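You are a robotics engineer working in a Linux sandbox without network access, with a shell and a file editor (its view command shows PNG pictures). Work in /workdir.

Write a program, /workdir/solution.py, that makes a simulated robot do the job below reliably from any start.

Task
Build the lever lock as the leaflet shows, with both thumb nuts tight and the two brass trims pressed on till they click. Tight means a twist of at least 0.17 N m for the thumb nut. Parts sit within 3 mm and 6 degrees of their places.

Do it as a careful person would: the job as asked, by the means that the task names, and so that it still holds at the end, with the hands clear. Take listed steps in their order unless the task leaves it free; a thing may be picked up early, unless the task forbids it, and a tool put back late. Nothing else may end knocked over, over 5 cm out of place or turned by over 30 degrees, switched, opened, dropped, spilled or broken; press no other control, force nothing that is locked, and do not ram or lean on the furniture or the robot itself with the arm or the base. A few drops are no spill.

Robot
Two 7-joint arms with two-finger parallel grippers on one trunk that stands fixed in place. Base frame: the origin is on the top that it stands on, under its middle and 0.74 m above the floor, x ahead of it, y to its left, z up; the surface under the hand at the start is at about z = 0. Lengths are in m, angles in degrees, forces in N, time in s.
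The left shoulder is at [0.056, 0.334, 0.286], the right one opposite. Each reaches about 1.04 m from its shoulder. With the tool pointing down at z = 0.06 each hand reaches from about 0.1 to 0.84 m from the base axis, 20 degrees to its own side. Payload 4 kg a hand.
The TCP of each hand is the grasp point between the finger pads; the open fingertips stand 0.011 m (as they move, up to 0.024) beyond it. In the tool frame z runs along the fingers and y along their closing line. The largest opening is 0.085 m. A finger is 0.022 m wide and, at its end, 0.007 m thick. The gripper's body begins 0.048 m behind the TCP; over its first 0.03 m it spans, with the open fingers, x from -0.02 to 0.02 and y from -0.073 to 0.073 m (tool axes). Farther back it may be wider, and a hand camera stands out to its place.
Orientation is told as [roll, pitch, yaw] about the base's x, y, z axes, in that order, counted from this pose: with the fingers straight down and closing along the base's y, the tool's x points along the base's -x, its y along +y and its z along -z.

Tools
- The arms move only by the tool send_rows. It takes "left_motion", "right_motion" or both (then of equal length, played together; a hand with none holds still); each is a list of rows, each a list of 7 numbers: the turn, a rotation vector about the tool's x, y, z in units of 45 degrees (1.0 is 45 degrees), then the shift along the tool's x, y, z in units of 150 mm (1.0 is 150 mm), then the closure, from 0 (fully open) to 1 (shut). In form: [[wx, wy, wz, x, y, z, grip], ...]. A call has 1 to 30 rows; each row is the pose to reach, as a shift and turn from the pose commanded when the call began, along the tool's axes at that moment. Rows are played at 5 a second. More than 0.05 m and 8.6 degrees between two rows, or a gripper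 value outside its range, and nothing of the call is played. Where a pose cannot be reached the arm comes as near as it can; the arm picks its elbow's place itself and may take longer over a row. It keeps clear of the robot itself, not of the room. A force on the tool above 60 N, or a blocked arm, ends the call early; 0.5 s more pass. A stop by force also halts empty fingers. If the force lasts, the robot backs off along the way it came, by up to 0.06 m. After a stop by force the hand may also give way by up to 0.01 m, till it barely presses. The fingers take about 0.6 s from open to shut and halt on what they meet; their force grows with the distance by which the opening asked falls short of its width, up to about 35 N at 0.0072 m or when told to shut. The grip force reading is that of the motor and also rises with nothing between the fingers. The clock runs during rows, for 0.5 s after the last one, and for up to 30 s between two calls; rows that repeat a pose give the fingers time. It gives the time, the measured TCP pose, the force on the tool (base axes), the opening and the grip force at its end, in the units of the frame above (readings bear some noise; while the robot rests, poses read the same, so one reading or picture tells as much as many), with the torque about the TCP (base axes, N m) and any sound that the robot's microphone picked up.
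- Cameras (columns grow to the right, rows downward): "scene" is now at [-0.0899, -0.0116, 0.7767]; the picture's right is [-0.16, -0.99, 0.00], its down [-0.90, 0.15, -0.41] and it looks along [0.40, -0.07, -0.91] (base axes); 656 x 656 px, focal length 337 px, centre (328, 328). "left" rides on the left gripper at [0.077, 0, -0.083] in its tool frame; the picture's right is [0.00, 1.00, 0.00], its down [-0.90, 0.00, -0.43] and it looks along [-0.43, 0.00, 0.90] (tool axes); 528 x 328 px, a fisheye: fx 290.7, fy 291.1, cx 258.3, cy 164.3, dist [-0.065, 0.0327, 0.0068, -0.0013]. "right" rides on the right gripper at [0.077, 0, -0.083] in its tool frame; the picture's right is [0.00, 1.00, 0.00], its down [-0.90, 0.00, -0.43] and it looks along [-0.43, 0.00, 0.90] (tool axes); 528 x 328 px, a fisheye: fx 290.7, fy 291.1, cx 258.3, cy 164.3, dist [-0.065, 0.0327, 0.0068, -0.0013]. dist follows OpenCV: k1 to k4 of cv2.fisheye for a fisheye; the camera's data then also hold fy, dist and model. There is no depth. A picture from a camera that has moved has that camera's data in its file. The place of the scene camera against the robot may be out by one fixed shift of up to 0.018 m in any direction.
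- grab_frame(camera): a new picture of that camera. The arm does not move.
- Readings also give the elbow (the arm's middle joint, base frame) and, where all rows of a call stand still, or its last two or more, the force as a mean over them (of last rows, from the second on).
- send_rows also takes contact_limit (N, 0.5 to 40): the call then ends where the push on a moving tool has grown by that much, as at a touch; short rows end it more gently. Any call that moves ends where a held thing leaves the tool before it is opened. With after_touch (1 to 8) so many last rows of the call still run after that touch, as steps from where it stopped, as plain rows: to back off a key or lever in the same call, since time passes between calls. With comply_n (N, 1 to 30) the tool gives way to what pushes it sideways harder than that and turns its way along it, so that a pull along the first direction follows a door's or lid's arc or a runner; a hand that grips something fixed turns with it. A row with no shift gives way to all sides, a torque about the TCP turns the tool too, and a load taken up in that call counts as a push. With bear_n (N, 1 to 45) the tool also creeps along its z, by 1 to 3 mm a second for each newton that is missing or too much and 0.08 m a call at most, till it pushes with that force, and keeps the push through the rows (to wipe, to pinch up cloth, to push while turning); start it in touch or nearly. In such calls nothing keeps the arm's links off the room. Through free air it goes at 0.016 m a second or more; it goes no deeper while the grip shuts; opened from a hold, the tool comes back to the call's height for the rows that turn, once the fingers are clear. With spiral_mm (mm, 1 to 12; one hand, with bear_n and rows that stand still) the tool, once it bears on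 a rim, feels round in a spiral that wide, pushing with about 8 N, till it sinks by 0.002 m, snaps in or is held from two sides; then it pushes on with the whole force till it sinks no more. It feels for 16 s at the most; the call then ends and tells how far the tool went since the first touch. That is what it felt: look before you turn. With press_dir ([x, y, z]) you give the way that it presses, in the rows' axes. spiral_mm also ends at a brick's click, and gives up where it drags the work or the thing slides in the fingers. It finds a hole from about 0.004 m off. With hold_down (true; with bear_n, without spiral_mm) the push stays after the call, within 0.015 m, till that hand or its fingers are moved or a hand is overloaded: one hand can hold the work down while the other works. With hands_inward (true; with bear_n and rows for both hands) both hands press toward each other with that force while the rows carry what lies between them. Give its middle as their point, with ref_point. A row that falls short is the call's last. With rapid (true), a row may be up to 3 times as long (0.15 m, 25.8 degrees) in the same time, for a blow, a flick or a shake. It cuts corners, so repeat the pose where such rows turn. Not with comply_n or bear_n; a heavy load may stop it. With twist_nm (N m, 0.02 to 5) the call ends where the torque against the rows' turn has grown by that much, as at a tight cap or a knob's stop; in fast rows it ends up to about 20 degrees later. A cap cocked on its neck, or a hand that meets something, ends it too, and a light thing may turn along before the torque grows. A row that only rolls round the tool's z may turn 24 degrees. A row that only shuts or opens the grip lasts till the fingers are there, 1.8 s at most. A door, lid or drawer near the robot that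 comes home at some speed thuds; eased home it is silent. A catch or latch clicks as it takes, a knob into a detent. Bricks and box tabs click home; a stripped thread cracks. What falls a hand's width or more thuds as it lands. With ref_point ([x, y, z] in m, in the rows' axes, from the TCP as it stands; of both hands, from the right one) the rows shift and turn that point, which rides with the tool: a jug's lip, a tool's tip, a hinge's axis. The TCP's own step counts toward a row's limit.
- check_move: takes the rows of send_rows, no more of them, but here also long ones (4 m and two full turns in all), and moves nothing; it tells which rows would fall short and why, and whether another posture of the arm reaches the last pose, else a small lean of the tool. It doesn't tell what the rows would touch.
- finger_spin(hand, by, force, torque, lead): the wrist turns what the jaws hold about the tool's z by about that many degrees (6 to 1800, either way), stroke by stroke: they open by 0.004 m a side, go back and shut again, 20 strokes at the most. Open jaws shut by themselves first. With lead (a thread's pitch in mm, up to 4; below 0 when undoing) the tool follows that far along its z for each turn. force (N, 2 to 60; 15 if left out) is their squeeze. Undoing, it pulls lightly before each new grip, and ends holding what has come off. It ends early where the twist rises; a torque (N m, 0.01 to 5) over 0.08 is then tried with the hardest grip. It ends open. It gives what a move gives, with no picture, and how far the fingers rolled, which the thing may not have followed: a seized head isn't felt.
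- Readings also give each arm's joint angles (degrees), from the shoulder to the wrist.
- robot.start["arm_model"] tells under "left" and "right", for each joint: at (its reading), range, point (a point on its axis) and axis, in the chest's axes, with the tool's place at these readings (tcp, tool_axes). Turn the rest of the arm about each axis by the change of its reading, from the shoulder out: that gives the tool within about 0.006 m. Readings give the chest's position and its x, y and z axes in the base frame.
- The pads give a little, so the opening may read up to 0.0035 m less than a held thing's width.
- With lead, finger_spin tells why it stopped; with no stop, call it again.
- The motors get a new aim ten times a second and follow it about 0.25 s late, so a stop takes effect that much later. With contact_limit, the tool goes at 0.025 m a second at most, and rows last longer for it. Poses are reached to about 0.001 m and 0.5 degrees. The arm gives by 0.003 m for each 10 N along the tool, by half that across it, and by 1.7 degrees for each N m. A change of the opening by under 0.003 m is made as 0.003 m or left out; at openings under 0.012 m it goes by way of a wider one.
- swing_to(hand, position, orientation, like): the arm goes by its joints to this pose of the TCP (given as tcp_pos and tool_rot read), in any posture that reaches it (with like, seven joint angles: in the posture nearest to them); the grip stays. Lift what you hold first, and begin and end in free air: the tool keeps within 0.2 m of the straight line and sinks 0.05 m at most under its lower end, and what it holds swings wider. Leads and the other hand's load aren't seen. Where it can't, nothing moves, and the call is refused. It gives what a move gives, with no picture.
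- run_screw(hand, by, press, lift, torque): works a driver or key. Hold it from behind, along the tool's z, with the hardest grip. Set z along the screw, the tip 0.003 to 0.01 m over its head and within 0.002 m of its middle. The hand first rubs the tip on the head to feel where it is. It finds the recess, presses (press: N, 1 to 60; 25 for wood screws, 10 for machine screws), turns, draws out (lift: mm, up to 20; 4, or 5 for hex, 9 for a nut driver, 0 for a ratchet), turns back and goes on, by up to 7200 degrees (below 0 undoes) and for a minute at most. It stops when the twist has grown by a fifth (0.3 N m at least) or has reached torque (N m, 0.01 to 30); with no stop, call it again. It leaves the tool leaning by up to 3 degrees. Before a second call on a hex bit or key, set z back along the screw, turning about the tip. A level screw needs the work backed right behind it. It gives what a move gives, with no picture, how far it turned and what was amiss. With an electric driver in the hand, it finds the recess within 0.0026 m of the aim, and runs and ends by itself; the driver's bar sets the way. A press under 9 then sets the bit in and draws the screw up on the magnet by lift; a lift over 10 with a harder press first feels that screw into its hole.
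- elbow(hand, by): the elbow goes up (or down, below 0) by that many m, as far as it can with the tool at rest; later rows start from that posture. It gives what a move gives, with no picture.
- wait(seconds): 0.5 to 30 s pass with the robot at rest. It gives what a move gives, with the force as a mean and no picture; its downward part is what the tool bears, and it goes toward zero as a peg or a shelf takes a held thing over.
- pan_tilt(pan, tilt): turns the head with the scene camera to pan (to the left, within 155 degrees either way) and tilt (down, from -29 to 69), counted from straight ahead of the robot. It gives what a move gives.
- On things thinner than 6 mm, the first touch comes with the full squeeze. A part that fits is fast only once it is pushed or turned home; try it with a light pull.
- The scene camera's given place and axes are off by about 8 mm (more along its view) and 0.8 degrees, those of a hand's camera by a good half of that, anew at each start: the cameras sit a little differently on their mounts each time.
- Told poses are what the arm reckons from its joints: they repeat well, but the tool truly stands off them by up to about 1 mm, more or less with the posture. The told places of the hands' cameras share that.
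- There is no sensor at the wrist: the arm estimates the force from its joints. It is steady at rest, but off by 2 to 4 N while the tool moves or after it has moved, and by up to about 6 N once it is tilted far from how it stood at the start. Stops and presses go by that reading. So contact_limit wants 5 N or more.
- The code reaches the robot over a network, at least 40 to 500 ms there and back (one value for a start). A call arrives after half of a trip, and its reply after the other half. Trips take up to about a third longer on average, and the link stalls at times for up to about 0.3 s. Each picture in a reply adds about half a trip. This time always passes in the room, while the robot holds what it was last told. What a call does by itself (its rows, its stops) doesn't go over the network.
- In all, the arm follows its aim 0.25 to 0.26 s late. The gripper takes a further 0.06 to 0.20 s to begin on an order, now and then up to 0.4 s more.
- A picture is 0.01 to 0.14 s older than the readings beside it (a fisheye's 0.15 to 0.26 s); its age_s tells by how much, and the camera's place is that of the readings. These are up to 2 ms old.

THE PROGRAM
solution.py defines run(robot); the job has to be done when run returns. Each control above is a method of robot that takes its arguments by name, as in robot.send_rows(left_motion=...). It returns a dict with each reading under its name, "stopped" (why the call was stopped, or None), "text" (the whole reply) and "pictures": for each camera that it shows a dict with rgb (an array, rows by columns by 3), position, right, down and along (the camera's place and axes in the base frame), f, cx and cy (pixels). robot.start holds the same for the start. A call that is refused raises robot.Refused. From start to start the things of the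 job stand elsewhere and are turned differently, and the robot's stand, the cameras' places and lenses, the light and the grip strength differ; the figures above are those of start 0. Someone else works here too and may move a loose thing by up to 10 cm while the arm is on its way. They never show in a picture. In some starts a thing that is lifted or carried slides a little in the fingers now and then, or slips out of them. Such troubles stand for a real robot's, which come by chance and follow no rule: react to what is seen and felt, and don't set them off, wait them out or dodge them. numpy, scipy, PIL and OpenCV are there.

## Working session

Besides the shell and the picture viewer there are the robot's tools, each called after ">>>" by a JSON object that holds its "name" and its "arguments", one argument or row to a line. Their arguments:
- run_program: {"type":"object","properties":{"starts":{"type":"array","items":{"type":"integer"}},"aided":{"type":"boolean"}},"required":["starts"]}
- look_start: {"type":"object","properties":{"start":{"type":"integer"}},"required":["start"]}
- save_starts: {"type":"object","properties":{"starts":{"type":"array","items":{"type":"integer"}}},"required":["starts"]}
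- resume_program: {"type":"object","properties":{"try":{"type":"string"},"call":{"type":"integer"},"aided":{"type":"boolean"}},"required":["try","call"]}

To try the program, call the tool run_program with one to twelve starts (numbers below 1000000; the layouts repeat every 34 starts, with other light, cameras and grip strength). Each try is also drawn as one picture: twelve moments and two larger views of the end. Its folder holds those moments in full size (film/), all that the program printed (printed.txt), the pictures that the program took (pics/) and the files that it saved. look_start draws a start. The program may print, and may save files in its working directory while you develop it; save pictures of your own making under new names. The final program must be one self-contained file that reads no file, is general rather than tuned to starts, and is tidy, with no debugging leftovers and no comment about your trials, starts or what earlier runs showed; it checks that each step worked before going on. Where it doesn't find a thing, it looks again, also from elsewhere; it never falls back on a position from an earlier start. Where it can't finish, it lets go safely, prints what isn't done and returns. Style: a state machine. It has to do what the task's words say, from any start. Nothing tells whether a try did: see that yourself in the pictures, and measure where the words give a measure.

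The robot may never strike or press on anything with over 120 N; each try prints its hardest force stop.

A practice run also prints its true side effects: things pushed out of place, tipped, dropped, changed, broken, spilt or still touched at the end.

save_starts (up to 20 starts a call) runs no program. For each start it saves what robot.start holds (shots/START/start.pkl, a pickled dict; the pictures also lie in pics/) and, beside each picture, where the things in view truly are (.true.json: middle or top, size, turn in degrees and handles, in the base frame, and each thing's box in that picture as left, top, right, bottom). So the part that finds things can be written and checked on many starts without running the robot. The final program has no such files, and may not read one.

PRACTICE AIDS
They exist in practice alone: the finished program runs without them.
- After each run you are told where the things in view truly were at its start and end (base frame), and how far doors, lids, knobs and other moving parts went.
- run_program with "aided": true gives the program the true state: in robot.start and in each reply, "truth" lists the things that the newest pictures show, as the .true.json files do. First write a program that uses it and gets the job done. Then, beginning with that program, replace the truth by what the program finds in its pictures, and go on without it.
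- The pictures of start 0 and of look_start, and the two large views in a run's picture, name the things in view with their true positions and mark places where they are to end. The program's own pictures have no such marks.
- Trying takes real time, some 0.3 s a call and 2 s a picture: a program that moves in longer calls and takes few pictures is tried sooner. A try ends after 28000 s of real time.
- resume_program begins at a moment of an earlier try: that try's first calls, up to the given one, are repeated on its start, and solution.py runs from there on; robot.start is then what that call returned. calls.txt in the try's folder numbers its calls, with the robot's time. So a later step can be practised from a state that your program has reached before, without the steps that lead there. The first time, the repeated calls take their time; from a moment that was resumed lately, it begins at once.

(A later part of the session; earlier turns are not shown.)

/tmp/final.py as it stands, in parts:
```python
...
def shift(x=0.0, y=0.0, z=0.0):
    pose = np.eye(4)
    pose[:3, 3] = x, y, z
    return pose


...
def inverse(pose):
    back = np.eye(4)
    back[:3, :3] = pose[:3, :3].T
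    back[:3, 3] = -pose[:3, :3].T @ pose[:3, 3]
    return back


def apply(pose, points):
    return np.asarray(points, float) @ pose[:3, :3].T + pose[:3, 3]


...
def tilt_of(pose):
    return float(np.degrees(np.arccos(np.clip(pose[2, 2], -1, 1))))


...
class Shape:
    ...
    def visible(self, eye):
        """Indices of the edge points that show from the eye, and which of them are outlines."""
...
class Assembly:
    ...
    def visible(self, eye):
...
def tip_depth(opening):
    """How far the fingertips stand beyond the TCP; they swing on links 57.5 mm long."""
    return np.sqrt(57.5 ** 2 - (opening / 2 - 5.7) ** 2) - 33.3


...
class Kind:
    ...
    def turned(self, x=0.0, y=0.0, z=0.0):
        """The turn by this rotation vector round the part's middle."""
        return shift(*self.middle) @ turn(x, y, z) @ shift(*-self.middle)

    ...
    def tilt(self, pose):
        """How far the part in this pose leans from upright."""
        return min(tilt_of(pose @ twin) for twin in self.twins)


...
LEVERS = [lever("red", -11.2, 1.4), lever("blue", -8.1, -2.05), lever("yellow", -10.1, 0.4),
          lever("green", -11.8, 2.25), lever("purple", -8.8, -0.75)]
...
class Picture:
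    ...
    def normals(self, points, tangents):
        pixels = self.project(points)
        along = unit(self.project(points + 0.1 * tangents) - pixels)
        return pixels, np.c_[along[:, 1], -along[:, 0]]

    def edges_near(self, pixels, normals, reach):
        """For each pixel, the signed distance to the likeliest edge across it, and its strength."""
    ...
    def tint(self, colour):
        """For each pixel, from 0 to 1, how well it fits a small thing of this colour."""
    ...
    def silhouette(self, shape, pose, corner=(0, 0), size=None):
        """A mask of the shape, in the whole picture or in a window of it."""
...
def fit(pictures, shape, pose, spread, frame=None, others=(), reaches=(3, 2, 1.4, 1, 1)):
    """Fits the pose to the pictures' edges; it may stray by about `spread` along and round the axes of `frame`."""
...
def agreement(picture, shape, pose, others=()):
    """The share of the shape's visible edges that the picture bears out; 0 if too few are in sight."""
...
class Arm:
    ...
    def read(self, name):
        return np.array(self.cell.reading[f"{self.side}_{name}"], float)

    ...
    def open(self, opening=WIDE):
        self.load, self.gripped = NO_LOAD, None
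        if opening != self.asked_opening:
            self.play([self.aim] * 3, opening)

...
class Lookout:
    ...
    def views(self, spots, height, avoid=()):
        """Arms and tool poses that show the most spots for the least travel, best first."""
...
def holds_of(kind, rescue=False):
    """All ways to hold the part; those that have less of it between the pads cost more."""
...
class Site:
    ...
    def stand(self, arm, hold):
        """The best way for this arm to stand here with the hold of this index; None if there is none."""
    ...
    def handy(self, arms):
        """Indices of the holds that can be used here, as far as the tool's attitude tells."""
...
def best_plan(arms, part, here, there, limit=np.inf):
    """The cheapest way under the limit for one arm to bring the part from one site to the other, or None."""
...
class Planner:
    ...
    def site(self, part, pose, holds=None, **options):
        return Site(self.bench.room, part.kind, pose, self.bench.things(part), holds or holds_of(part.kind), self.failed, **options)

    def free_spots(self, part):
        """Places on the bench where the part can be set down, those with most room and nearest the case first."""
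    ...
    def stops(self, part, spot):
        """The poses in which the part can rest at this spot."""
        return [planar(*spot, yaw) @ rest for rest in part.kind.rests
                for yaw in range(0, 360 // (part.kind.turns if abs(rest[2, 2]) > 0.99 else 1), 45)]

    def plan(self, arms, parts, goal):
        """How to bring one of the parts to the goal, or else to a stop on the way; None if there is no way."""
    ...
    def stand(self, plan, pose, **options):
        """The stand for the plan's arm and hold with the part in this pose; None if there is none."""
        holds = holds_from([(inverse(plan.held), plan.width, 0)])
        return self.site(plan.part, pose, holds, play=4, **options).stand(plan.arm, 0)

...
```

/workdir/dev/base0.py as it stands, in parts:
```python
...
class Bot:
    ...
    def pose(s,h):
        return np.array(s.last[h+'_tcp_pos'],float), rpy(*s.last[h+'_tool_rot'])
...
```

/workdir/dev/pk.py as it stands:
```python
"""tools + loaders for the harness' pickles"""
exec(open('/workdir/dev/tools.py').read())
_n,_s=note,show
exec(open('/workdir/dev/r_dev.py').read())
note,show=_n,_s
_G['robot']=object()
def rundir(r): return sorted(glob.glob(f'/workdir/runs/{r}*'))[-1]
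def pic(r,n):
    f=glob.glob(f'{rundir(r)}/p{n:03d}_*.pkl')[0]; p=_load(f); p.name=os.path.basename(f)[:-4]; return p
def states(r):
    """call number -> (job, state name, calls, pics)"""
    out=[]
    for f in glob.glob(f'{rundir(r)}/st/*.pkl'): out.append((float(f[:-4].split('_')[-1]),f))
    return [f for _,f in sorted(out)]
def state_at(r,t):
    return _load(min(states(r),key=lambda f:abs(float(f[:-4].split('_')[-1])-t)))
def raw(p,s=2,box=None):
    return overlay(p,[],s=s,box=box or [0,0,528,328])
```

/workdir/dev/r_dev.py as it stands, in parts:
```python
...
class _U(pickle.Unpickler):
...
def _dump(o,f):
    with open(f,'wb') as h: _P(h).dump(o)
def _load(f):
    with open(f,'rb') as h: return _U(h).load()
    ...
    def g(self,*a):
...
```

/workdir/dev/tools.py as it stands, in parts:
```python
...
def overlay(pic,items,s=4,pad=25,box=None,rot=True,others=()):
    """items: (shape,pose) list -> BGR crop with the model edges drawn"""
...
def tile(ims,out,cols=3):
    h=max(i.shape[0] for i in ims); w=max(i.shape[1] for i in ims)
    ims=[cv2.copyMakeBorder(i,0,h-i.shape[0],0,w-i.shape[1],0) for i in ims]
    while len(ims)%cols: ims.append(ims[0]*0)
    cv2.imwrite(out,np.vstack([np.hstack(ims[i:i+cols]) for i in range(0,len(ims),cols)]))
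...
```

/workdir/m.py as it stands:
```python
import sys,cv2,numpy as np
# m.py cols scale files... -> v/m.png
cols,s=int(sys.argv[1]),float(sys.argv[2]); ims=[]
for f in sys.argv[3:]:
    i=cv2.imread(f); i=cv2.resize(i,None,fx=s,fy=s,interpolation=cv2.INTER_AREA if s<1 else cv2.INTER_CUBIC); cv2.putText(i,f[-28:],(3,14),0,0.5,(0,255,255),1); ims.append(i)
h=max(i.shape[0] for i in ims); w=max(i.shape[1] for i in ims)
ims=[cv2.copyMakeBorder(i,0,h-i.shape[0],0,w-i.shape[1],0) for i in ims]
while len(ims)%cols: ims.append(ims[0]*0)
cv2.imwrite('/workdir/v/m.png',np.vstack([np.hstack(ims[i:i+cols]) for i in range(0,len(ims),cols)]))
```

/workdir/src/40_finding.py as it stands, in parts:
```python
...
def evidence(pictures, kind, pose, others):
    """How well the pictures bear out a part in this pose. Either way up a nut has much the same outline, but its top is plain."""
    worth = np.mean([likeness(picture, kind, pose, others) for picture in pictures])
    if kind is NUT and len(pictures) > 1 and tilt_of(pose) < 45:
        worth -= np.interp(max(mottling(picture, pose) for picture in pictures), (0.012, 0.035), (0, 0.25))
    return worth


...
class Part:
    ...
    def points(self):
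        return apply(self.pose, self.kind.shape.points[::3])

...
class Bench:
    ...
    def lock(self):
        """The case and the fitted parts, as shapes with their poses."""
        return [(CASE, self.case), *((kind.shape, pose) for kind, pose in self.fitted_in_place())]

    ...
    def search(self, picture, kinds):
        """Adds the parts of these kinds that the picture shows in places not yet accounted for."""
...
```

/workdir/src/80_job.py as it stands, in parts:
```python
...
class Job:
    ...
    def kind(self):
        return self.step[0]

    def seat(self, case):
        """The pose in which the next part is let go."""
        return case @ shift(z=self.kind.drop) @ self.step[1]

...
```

View /workdir/v/m.png

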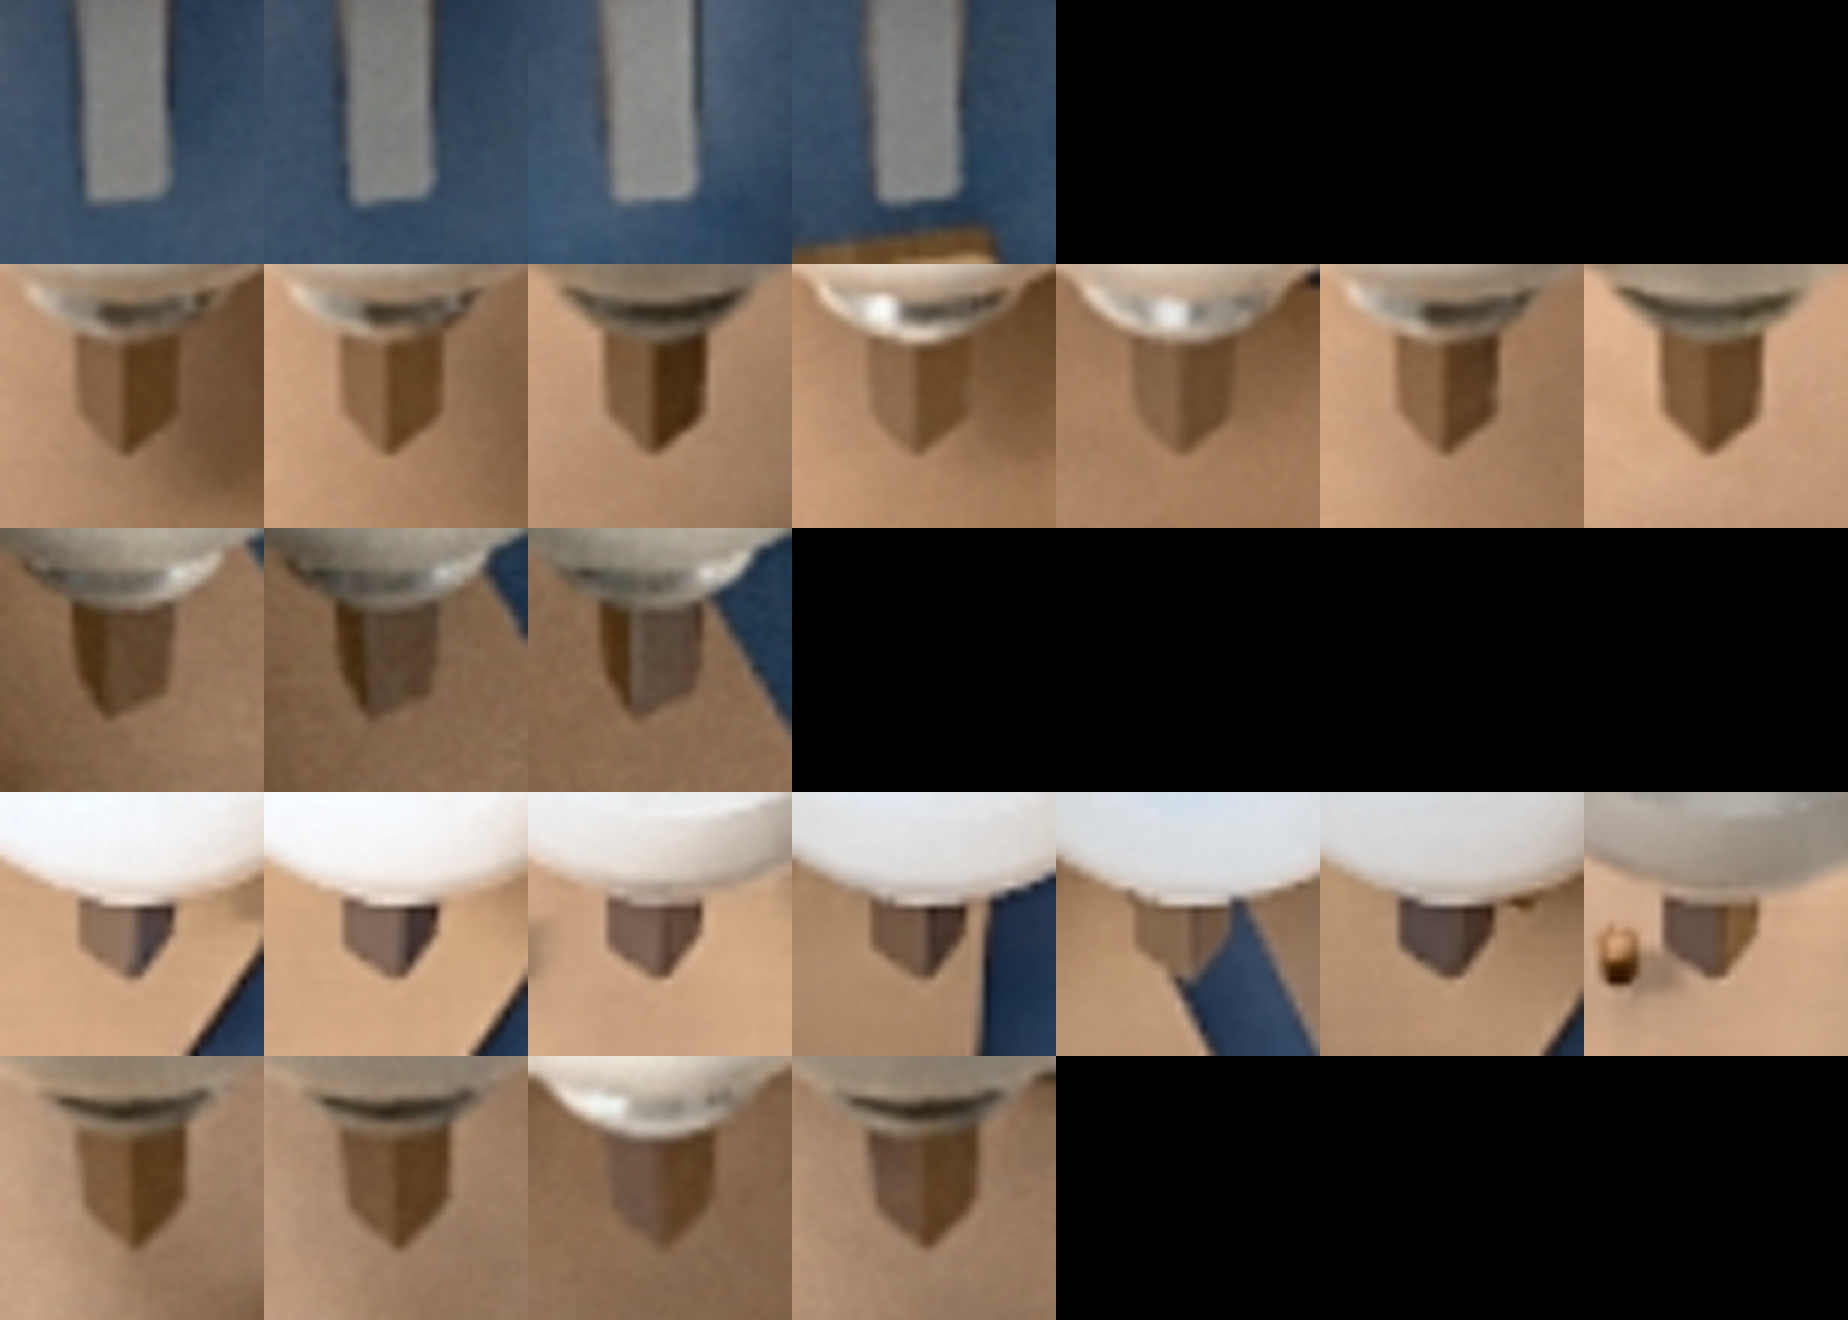

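```bash
cd /workdir; cat dev/tools.py | head -40; cat > /tmp/t348.py <<'E'
exec(open('/workdir/dev/pk.py').read())
job,name,calls,n=state_at('031_start348',830)
print(name)
if name!='choose':
    for t in range(826,835):
        job,name,calls,n=state_at('031_start348',t); print(t,name)
        if name in('choose','approach'): break
part=job.part; P=job.planner; goal=job.seat(job.bench.case); arms=job.cell.arms
print(part.pose.round(2), part.kind.tilt(part.pose))
there=P.site(part,goal,seat=True); here=P.site(part,part.pose)
H=holds_of(part.kind)
def desc(h):
    T=H.tools[h]; g=inverse(T)@np.r_[-36,0,4,1]
    return 'lean %.0f dirx %.0f across %.1f depth %.1f'%(180-tilt_of(T),np.sign(T[0,2]),g[0],tip_depth(26)-g[2])
for arm in arms:
    a=[h for h in range(len(H.costs)) if np.isfinite(there.floors[h]) and there.stand(arm,h)]
    b=[h for h in range(len(H.costs)) if np.isfinite(here.floors[h]) and here.stand(arm,h)]
    print(arm.side,len(a),len(b)); print(' seat:',sorted({desc(h).split(' across')[0] for h in a})); print(' here:',[desc(h) for h in b])
E
OMP_NUM_THREADS=1 python /tmp/t348.py
```

```text
import sys, os, glob, pickle, time
sys.path.insert(0,'/workdir/dev')
for _f in sorted(glob.glob('/workdir/src/[1-8]*.py')):
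    exec(compile(open(_f).read(),_f,'exec'))
np.set_printoptions(precision=2,suppress=True,linewidth=200)
def load(f,usecam=True):
    p=pickle.load(open(f,'rb'))
    T=np.eye(4); T[:3,:3]=p['R']; T[:3,3]=p['tcp']*1000
    pic=Picture(p,p['hand'],T,p['width']*1000); pic.name=os.path.basename(f)[:-4]
    return pic
def overlay(pic,items,s=4,pad=25,box=None,rot=True,others=()):
    """items: (shape,pose) list -> BGR crop with the model edges drawn"""
    uvs=[]
    for sh,T in items:
        idx,_=pic.visible(sh,T,[o for o in list(items)+list(others) if o[0] is not sh])
        uvs.append(pic.project(apply(T,sh.points[idx])))
    if box is None:
        a=np.concatenate(uvs); c=(a.min(0)+a.max(0))/2 if len(a) else np.array([260,160])
        if np.ndim(pad): h=np.array(pad)
        else: h=(a.max(0)-a.min(0))/2+pad
        box=[*np.round(c-h).astype(int),*(np.round(c-h).astype(int)+np.round(2*h).astype(int))]
    M=np.array([[s,0,-box[0]*s+(s-1)/2],[0,s,-box[1]*s+(s-1)/2]],float)
    im=cv2.warpAffine(np.ascontiguousarray(pic.rgb[:,:,::-1]),M,(int((box[2]-box[0])*s),int((box[3]-box[1])*s)),flags=cv2.INTER_CUBIC)
    for k,uv in enumerate(uvs):
        for q in uv@M[:,:2].T+M[:,2]:
            cv2.circle(im,tuple(np.round(q*16).astype(int)),10,[(0,255,0),(255,0,255),(0,0,255),(255,255,0)][k%4],-1,cv2.LINE_AA,4)
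    if rot: im=cv2.rotate(im,cv2.ROTATE_180)
    cv2.putText(im,getattr(pic,'name',''),(3,14),0,0.5,(0,255,255),1)
    return im
def tile(ims,out,cols=3):
    h=max(i.shape[0] for i in ims); w=max(i.shape[1] for i in ims)
    ims=[cv2.copyMakeBorder(i,0,h-i.shape[0],0,w-i.shape[1],0) for i in ims]
    while len(ims)%cols: ims.append(ims[0]*0)
    cv2.imwrite(out,np.vstack([np.hstack(ims[i:i+cols]) for i in range(0,len(ims),cols)]))
def rectify(pic,T,x0,x1,y0,y1,res=0.1,grid=5):
    u,v=np.meshgrid(np.arange(x0,x1,res),np.arange(y1,y0,-res))
    m=pic.project(apply(T,np.stack([u,v,0*u],-1))).astype(np.float32)
    im=cv2.remap(np.ascontiguousarray(pic.rgb[:,:,::-1]),m[...,0],m[...,1],cv2.INTER_CUBIC)
    if grid:
        for x in range(int(np.ceil(x0/grid)*grid),int(x1)+1,grid):
choose
[[ -0.71   0.7   -0.01 270.72]
 [ -0.7   -0.71   0.01 467.01]
 [ -0.     0.01   1.    -0.1 ]
 [  0.     0.     0.     1.  ]] 0.5886434512342269
left 81 14
 seat: ['lean 20 dirx 1', 'lean 28 dirx -1', 'lean 28 dirx 1', 'lean 36 dirx -1', 'lean 36 dirx 1', 'lean 44 dirx -1', 'lean 44 dirx 1', 'lean 52 dirx -1', 'lean 52 dirx 1', 'lean 60 dirx -1', 'lean 60 dirx 1']
 here: ['lean 0 dirx 1 across 0.0 depth 2.9', 'lean 0 dirx 1 across -4.0 depth 2.9', 'lean 0 dirx 1 across 4.0 depth 2.9', 'lean 0 dirx 1 across -7.5 depth 2.9', 'lean 0 dirx 1 across 7.5 depth 2.9', 'lean 5 dirx 1 across 7.5 depth 2.9', 'lean 5 dirx -1 across -7.5 depth 2.9', 'lean 0 dirx -1 across 0.0 depth 2.9', 'lean 0 dirx -1 across -4.0 depth 2.9', 'lean 0 dirx -1 across 4.0 depth 2.9', 'lean 0 dirx -1 across -7.5 depth 2.9', 'lean 0 dirx -1 across 7.5 depth 2.9', 'lean 5 dirx -1 across 7.5 depth 2.9', 'lean 5 dirx 1 across -7.5 depth 2.9']
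right 88 0
 seat: ['lean 0 dirx -1', 'lean 0 dirx 1', 'lean 10 dirx -1', 'lean 15 dirx -1', 'lean 20 dirx -1', 'lean 28 dirx -1', 'lean 36 dirx -1', 'lean 44 dirx -1', 'lean 5 dirx -1', 'lean 52 dirx -1', 'lean 60 dirx -1']
 here: []
```

```bash
cd /workdir; cat >> /tmp/t348.py <<'E'
puts=there.handy(arms); takes=here.handy(arms); print(len(puts),len(takes))
spots=P.free_spots(part); print(len(spots))
for spot in spots[:14]:
    res=[]
    for stop in P.stops(part,spot):
        second=best_plan(arms,part,P.site(part,stop,among=puts),there)
        first=best_plan(arms,part,here,P.site(part,stop,among=takes))
        res.append('%s/%s'%(first and first.arm.side[0],second and second.arm.side[0]))
    print(spot,res)
t=time.time(); p=P.plan(arms,[part],goal); print(p.cost,p.final,p.put.pose[:3,3],time.time()-t)
E
OMP_NUM_THREADS=1 python /tmp/t348.py | tail -18; python m.py 3 0.4 $(ls runs/031_start348/o*_examine.jpg | head -6)
```

```text
 here: []
548 18
17
[284.15 480.31   0.  ] ['l/None', 'l/None', 'l/None', 'l/None', 'l/None', 'l/None', 'l/None', 'l/None']
[194.09 450.47   0.  ] ['None/None', 'None/None', 'None/None', 'None/None', 'None/None', 'None/None', 'None/None', 'None/None']
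[163.55 150.53   0.  ] ['None/r', 'None/r', 'None/r', 'None/r', 'None/r', 'None/r', 'None/r', 'None/r']
[344.25 540.2    0.  ] ['l/None', 'l/None', 'l/None', 'l/None', 'l/None', 'l/None', 'l/None', 'l/None']
[ 73.55 150.69   0.  ] ['None/r', 'None/r', 'None/r', 'None/r', 'None/r', 'None/r', 'None/r', 'None/r']
[134.2  510.58   0.  ] ['None/None', 'None/None', 'None/None', 'None/None', 'None/None', 'None/None', 'None/None', 'None/None']
[163.71 240.53   0.  ] ['None/r', 'None/r', 'None/r', 'None/r', 'None/r', 'None/r', 'None/r', 'None/r']
[374.09 450.14   0.  ] ['l/None', 'l/None', 'l/None', 'l/None', 'l/None', 'l/None', 'l/None', 'l/None']
[ 44.2  510.74   0.  ] ['None/None', 'None/None', 'None/None', 'None/None', 'None/None', 'None/None', 'None/None', 'None/None']
[344.42 630.2    0.  ] ['l/None', 'l/None', 'l/None', 'l/None', 'l/None', 'l/None', 'l/None', 'l/None']
[313.44  90.25   0.  ] ['l/r', 'l/r', 'l/r', 'l/r', 'l/r', 'None/None', 'l/r', 'l/r']
[ 74.36 600.69   0.  ] ['l/None', 'l/None', 'l/None', 'l/None', 'l/None', 'l/None', 'l/None', 'l/None']
[134.47 660.58   0.  ] ['l/None', 'l/None', 'l/None', 'l/None', 'l/None', 'l/None', 'l/None', 'l/None']
[464.42 629.98   0.  ] ['l/None', 'l/None', 'l/None', 'l/None', 'l/None', 'l/None', 'l/None', 'l/None']
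2.0338155626959975 False [270.39 466.55   0.  ] 7.551671266555786
```

View /workdir/v/m.png

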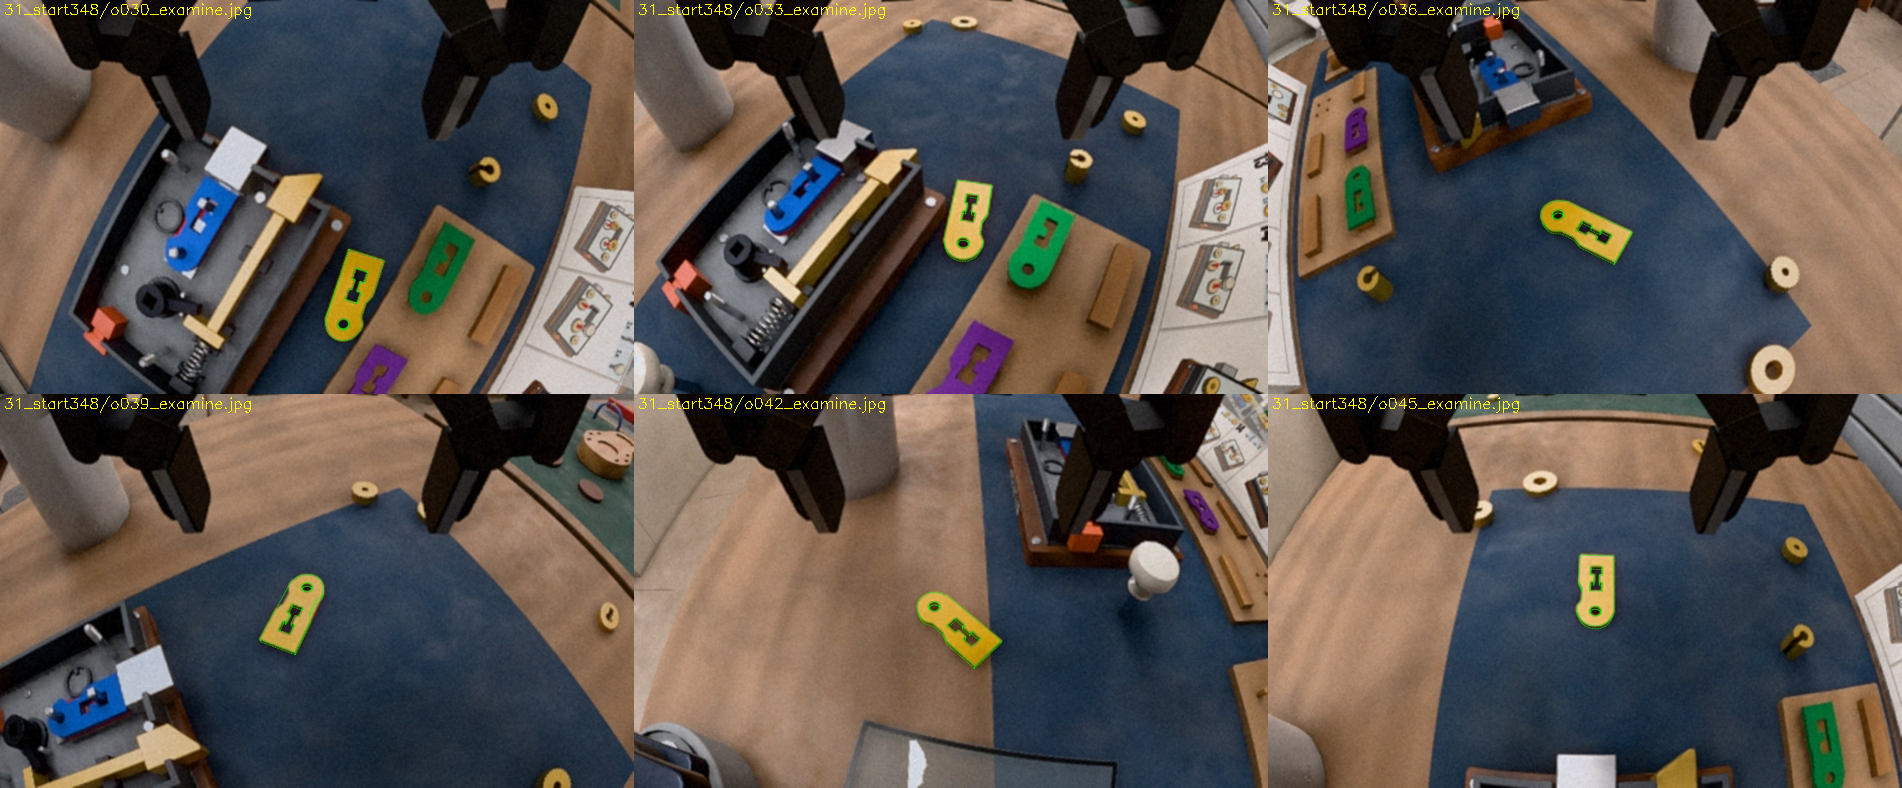

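```bash
cd /workdir; cat dev/t_re.py; cat > dev/t_flip.py <<'E'
exec(open('/workdir/dev/pk.py').read())
import sys
def lever_looks():
    out=[]
    for d in sorted(glob.glob('/workdir/runs/02[7-9]_*')+glob.glob('/workdir/runs/03*')):
        if not os.path.exists(d+'/log.txt'): continue
        L=open(d+'/log.txt').read().split('\n')
        times=[float(L[j].split()[1][:-1]) for i,l in enumerate(L) if re.search(r'>> examine [5-9]$',l) for j in [next((j for j in range(i+1,len(L)) if '>>' in L[j]),None)] if j]
        for t in times:
            try: job,name,calls,n=state_at(os.path.basename(d),t)
            except Exception as e: continue
            p=job.part
            if p.kind in LEVERS and len(p.views)>=2: out.append((os.path.basename(d),t,p,job.bench.lock()))
    return out
import re
if __name__=='__main__':
    D=lever_looks(); _dump(D,'/tmp/levers.pkl'); print(len(D))
E
OMP_NUM_THREADS=1 python dev/t_flip.py
```

```text
# re-run identify offline on the saved examine states: t_re.py RUNGLOB steps...
exec(open('/workdir/dev/pk.py').read())
LOG=[]
def note(*a): LOG.append(' '.join(map(_fmt,a)))
steps=list(map(int,sys.argv[2:]))
for d in sorted(glob.glob('runs/'+sys.argv[1])):
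    R=os.path.basename(d)
    if not os.path.exists(d+'/log.txt'): continue
    L=open(d+'/log.txt').read().split('\n')
    for i,l in enumerate(L):
        w=l.split()
        if len(w)==5 and w[2:4]==['>>','examine'] and int(w[4]) in steps:
            job,name,c,n=state_at(R,float(w[1][:-1]))
            P=[pic(R,n+k) for k in (1,2) if glob.glob(f'{d}/p{n+k:03d}_examine.pkl')]
            old=next((x for x in L[i:i+12] if ' examined ' in x),'')
            part=([q for q in job.bench.of_kind(job.kind) if q.strayed] or [None])[0]
            if not P or not part: print(R,w[1],'skip',name); continue
            LOG.clear(); f=job.bench.identify(P,part)
            print(R[-3:],w[1],'p%d'%(n+1),job.kind.name,'%.2f'%f.worth,f.middle.round(),'tilt %.0f'%job.kind.tilt(f.pose),LOG,'| was',old.split('examined')[-1][:80],flush=True)
58
```

```bash
cd /workdir; cat > dev/t_flip2.py <<'E'
exec(open('/workdir/dev/pk.py').read())
D=_load('/tmp/levers.pkl'); ims=[]
from scipy.spatial import cKDTree
for k,(R,t,p,lock) in enumerate(D):
    K=p.kind
    if 25<tilt_of(p.pose)<155: continue
    A=p.pose; B=A@K.turned(x=180)
    B=fit(p.views,K.shape,B,[1,1,0.3,1,1,2],shift(*p.middle),lock); A=fit(p.views,K.shape,A,[1,1,0.3,1,1,2],shift(*p.middle),lock)
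    ev=[evidence(p.views,K,T,lock) for T in (A,B)]
    flip=K.turned(x=180); own=cKDTree(apply(flip,K.shape.points)).query(K.shape.points)[0]>0.75
    S=Shape(*K.shape.solids); 
    def dist(T):
        out=[]
        for pic_ in p.views:
            idx,outl=pic_.visible(K.shape,T,lock); idx=idx[own[idx]]
            if len(idx)<5: continue
            px,nm=pic_.normals(apply(T,K.shape.points[idx]),K.shape.tangents[idx]@T[:3,:3].T); o,s=pic_.edges_near(px,nm,1.0)
            out.append(np.mean(np.clip(s/12,0,1)*np.exp(-0.5*(o/0.7)**2)))
        return np.mean(out) if out else np.nan
    print(k,R[:3],R[-3:],int(t),K.name,'tilt %.0f'%tilt_of(A),'ev %.3f %.3f  d=%.3f'%(*ev,ev[0]-ev[1]),' distinct %.2f %.2f'%(dist(A),dist(B)))
    im=overlay(p.views[0],[(K.shape,A)],s=2.6,pad=(60,60),others=lock); cv2.putText(im,str(k),(3,40),0,0.8,(0,255,255),2); ims.append(im)
tile(ims,'v/m.png',8)
E
OMP_NUM_THREADS=1 python dev/t_flip2.py
```

```text
0 027 174 494 blue lever tilt 0 ev 0.809 0.687  d=0.121  distinct 0.78 0.16
1 027 188 742 purple lever tilt 1 ev 0.795 0.691  d=0.105  distinct 0.70 0.15
2 027 189 594 yellow lever tilt 159 ev 0.645 0.598  d=0.047  distinct 0.64 0.17
3 027 189 687 yellow lever tilt 0 ev 0.457 0.410  d=0.047  distinct 0.88 0.27
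4 027 189 744 yellow lever tilt 0 ev 0.546 0.496  d=0.050  distinct 0.83 0.20
5 027 190 471 blue lever tilt 157 ev 0.716 0.674  d=0.042  distinct 0.74 0.18
6 027 190 528 blue lever tilt 180 ev 0.771 0.681  d=0.090  distinct 0.82 0.19
7 027 190 564 blue lever tilt 180 ev 0.807 0.707  d=0.100  distinct 0.85 0.13
8 027 190 619 blue lever tilt 0 ev 0.832 0.709  d=0.123  distinct 0.88 0.13
9 027 191 450 red lever tilt 0 ev 0.794 0.724  d=0.070  distinct 0.64 0.11
10 027 191 650 purple lever tilt 1 ev 0.767 0.673  d=0.094  distinct 0.71 0.19
11 027 192 587 green lever tilt 21 ev 0.815 0.734  d=0.082  distinct 0.91 0.41
12 027 192 634 green lever tilt 0 ev 0.864 0.794  d=0.070  distinct 0.90 0.30
13 027 192 696 green lever tilt 1 ev 0.786 0.727  d=0.059  distinct 0.80 0.28
14 027 192 767 green lever tilt 0 ev 0.871 0.799  d=0.072  distinct 0.88 0.29
15 027 192 828 green lever tilt 1 ev 0.820 0.775  d=0.046  distinct 0.75 0.44
16 027 194 510 blue lever tilt 1 ev 0.822 0.708  d=0.114  distinct 0.85 0.19
17 027 195 490 red lever tilt 1 ev 0.745 0.664  d=0.081  distinct 0.64 0.09
19 030 306 637 blue lever tilt 24 ev 0.518 0.430  d=0.087  distinct 0.57 0.11
22 030 308 1151 yellow lever tilt 13 ev 0.438 0.411  d=0.027  distinct 0.27 0.26
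23 030 308 1273 yellow lever tilt 1 ev 0.451 0.384  d=0.067  distinct 0.90 0.12
24 030 309 465 blue lever tilt 0 ev 0.826 0.710  d=0.116  distinct 0.80 0.14
25 030 310 397 red lever tilt 179 ev 0.770 0.723  d=0.047  distinct 0.60 0.21
26 030 310 440 red lever tilt 179 ev 0.814 0.747  d=0.067  distinct 0.71 0.17
27 030 310 452 red lever tilt 180 ev 0.837 0.749  d=0.088  distinct 0.77 0.14
28 030 310 464 red lever tilt 179 ev 0.837 0.753  d=0.083  distinct 0.75 0.14
29 030 310 548 red lever tilt 180 ev 0.668 0.605  d=0.063  distinct 0.76 0.25
30 030 310 626 red lever tilt 0 ev 0.799 0.732  d=0.067  distinct 0.80 0.20
31 030 310 814 yellow lever tilt 19 ev 0.802 0.711  d=0.091  distinct 0.72 0.26
32 030 310 913 yellow lever tilt 0 ev 0.640 0.563  d=0.077  distinct 0.87 0.20
37 030 311 550 yellow lever tilt 2 ev 0.810 0.743  d=0.067  distinct 0.73 0.14
38 030 311 595 yellow lever tilt 2 ev 0.824 0.748  d=0.077  distinct 0.74 0.14
39 030 311 655 yellow lever tilt 0 ev 0.460 0.423  d=0.037  distinct 0.61 0.25
40 030 311 718 yellow lever tilt 0 ev 0.526 0.469  d=0.057  distinct 0.69 0.14
41 030 311 760 yellow lever tilt 0 ev 0.398 0.342  d=0.056  distinct 0.85 0.15
42 030 311 816 yellow lever tilt 0 ev 0.399 0.353  d=0.046  distinct 0.73 0.16
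43 030 311 881 yellow lever tilt 0 ev 0.596 0.524  d=0.072  distinct 0.82 0.17
48 031 348 466 yellow lever tilt 179 ev 0.832 0.774  d=0.058  distinct 0.76 0.18
49 031 348 502 yellow lever tilt 179 ev 0.636 0.581  d=0.054  distinct 0.74 0.20
50 031 348 550 yellow lever tilt 179 ev 0.649 0.627  d=0.022  distinct 0.67 0.27
51 031 348 608 yellow lever tilt 0 ev 0.577 0.608  d=-0.031  distinct 0.25 0.72
52 031 348 660 yellow lever tilt 179 ev 0.684 0.641  d=0.044  distinct 0.72 0.19
53 031 348 729 yellow lever tilt 0 ev 0.719 0.640  d=0.079  distinct 0.84 0.16
54 031 348 783 yellow lever tilt 0 ev 0.594 0.531  d=0.062  distinct 0.77 0.21
55 031 348 830 yellow lever tilt 1 ev 0.581 0.525  d=0.055  distinct 0.76 0.22
56 031 348 879 yellow lever tilt 0 ev 0.611 0.545  d=0.066  distinct 0.77 0.21
57 031 348 924 yellow lever tilt 1 ev 0.597 0.537  d=0.060  distinct 0.74 0.22
```

```bash
cd /workdir; cat > /tmp/sat.py <<'E'
exec(open('/workdir/dev/pk.py').read())
D=_load('/tmp/levers.pkl')
for k,(R,t,p,lock) in enumerate(D):
    if p.kind.colour!='yellow' and p.worth>0.6: continue
    o=[]
    for v in p.views:
        body=cv2.erode(v.silhouette(p.kind.shape,p.pose),None)>0
        if not body.any(): continue
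        hsv=cv2.cvtColor(v._smooth,cv2.COLOR_RGB2HSV)[body]
        o.append('hsv %s tint %.2f edges %.2f'%(np.median(hsv,0).round(2),v.tint(p.kind.colour)[body].mean(),agreement(v,p.kind.shape,p.pose,lock)))
    print(k,R[-3:],p.kind.name[:3],' | '.join(o))
E
OMP_NUM_THREADS=1 python /tmp/sat.py; cat dev/t_find.py
```

```text
2 189 yel hsv [ 46.33   0.53 253.36] tint 0.46 edges 0.68 | hsv [ 47.36   0.94 197.28] tint 0.97 edges 0.56
3 189 yel hsv [ 47.87   0.42 254.37] tint 0.07 edges 0.89 | hsv [ 43.98   0.33 254.12] tint 0.03 edges 0.86
4 189 yel hsv [ 48.25   0.6  254.18] tint 0.72 edges 0.71 | hsv [ 42.99   0.28 250.33] tint 0.01 edges 0.82
18 306 blu hsv [210.9    0.99 101.02] tint 0.83 edges 0.60 | hsv [211.53   0.99  71.06] tint 0.12 edges 0.49
19 306 blu hsv [211.34   0.99  74.04] tint 0.16 edges 0.49 | hsv [211.34   0.98 108.92] tint 0.89 edges 0.60
22 308 yel hsv [ 45.51   0.96 212.18] tint 0.86 edges 0.29 | hsv [ 43.34   0.75 221.34] tint 0.75 edges 0.25
23 308 yel hsv [ 48.94   0.34 254.58] tint 0.00 edges 0.77 | hsv [ 39.97   0.46 254.48] tint 0.12 edges 0.92
31 310 yel hsv [ 47.04   0.98 181.55] tint 1.00 edges 0.71 | hsv [ 46.28   0.96 166.83] tint 1.00 edges 0.65
32 310 yel hsv [ 47.47   0.95 198.36] tint 1.00 edges 0.78 | hsv [ 41.58   0.26 226.23] tint 0.00 edges 0.87
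37 311 yel hsv [ 48.32   0.92 221.47] tint 1.00 edges 0.81 | hsv [ 47.36   0.83 222.7 ] tint 1.00 edges 0.61
38 311 yel hsv [ 48.19   0.93 198.36] tint 1.00 edges 0.83 | hsv [ 46.96   0.8  208.49] tint 1.00 edges 0.62
39 311 yel hsv [ 44.59   0.28 234.55] tint 0.00 edges 0.62 | hsv [ 46.23   0.67 222.24] tint 0.65 edges 0.60
40 311 yel hsv [ 44.4    0.27 245.28] tint 0.00 edges 0.69 | hsv [ 46.14   0.69 212.14] tint 0.89 edges 0.59
41 311 yel hsv [ 50.89   0.33 254.66] tint 0.00 edges 0.84 | hsv [ 44.68   0.27 222.07] tint 0.00 edges 0.75
42 311 yel hsv [ 44.56   0.41 237.35] tint 0.16 edges 0.78 | hsv [ 44.8    0.26 237.92] tint 0.00 edges 0.68
43 311 yel hsv [ 44.75   0.25 231.93] tint 0.00 edges 0.75 | hsv [ 47.81   0.84 223.59] tint 0.83 edges 0.86
48 348 yel hsv [ 42.56   0.74 216.23] tint 0.96 edges 0.66 | hsv [ 45.16   0.92 193.01] tint 1.00 edges 0.82
49 348 yel hsv [ 42.16   0.68 218.67] tint 0.87 edges 0.63 | hsv [ 39.53   0.55 228.79] tint 0.45 edges 0.73
50 348 yel hsv [ 40.74   0.56 211.72] tint 0.58 edges 0.65 | hsv [ 43.71   0.76 207.98] tint 0.94 edges 0.64
51 348 yel hsv [ 41.84   0.57 218.53] tint 0.59 edges 0.64 | hsv [ 40.76   0.58 204.35] tint 0.67 edges 0.53
52 348 yel hsv [ 40.51   0.56 214.37] tint 0.54 edges 0.74 | hsv [ 42.71   0.79 209.21] tint 0.99 edges 0.58
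53 348 yel hsv [ 43.     0.73 214.16] tint 0.95 edges 0.87 | hsv [ 39.32   0.53 230.  ] tint 0.39 edges 0.76
54 348 yel hsv [ 41.29   0.57 222.17] tint 0.58 edges 0.71 | hsv [ 39.99   0.54 234.78] tint 0.46 edges 0.70
55 348 yel hsv [ 41.24   0.56 237.61] tint 0.56 edges 0.69 | hsv [ 39.99   0.54 236.32] tint 0.45 edges 0.72
56 348 yel hsv [ 41.37   0.58 214.9 ] tint 0.62 edges 0.72 | hsv [ 39.99   0.54 220.8 ] tint 0.47 edges 0.72
57 348 yel hsv [ 41.23   0.58 210.68] tint 0.60 edges 0.72 | hsv [ 39.97   0.53 245.04] tint 0.44 edges 0.70
exec(open('/workdir/dev/tools.py').read())
def bench_of(k,verbose=True):
    pics,C=survey(k); C=fit([pics[2]],CASE,C,[3,3,2,.5,.5,3]); C=planar(*C[:2,3],0,yaw_of(C)); b=Bench(C,room_of(k,C)); t0=time.time(); n=[]
    for p in pics[2:]: b.observe(p); n.append(len(b.missing()))
    out=[f'{k}: {time.time()-t0:.0f}s',n,[(p.kind.name,float(round(p.worth,2))) for p in b.loose if p.worth<0.58]]
    for K in set(b.wanted):
        if sum(p.kind is K for p in b.loose)<b.wanted.count(K): out.append('MISSING '+K.name)
    for K,T,t in true_poses(k):
        c=[p for p in b.loose if p.kind is K]
        if c:
            p=min(c,key=lambda p:length(p.middle-apply(T,K.middle))); d=length(p.middle-apply(T,K.middle))
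            a=min(length(rotation_vector(inverse(p.pose@tw)@T)) for tw in K.twins) if t<20 else abs(tilt_of(p.pose)-t)
            if d>4 or a>(10 if K not in (KNOB,) else 50): out.append(f'BAD {K.name} {d:.0f}mm {a:.0f}deg w{p.worth:.2f}')
    if verbose: print(*out,flush=True)
    pickle.dump(dict(case=C,loose=[(p.kind.name,p.pose,p.worth,p.distance) for p in b.loose]),open(f'/workdir/dev/bench/{k%34}.pkl','wb'))
    return b,pics
if __name__=='__main__':
    for k in (list(map(int,sys.argv[1:])) if sys.argv[1] not in 'ab' else SURVEYS['ab'.index(sys.argv[1])::2]): bench_of(k)
```

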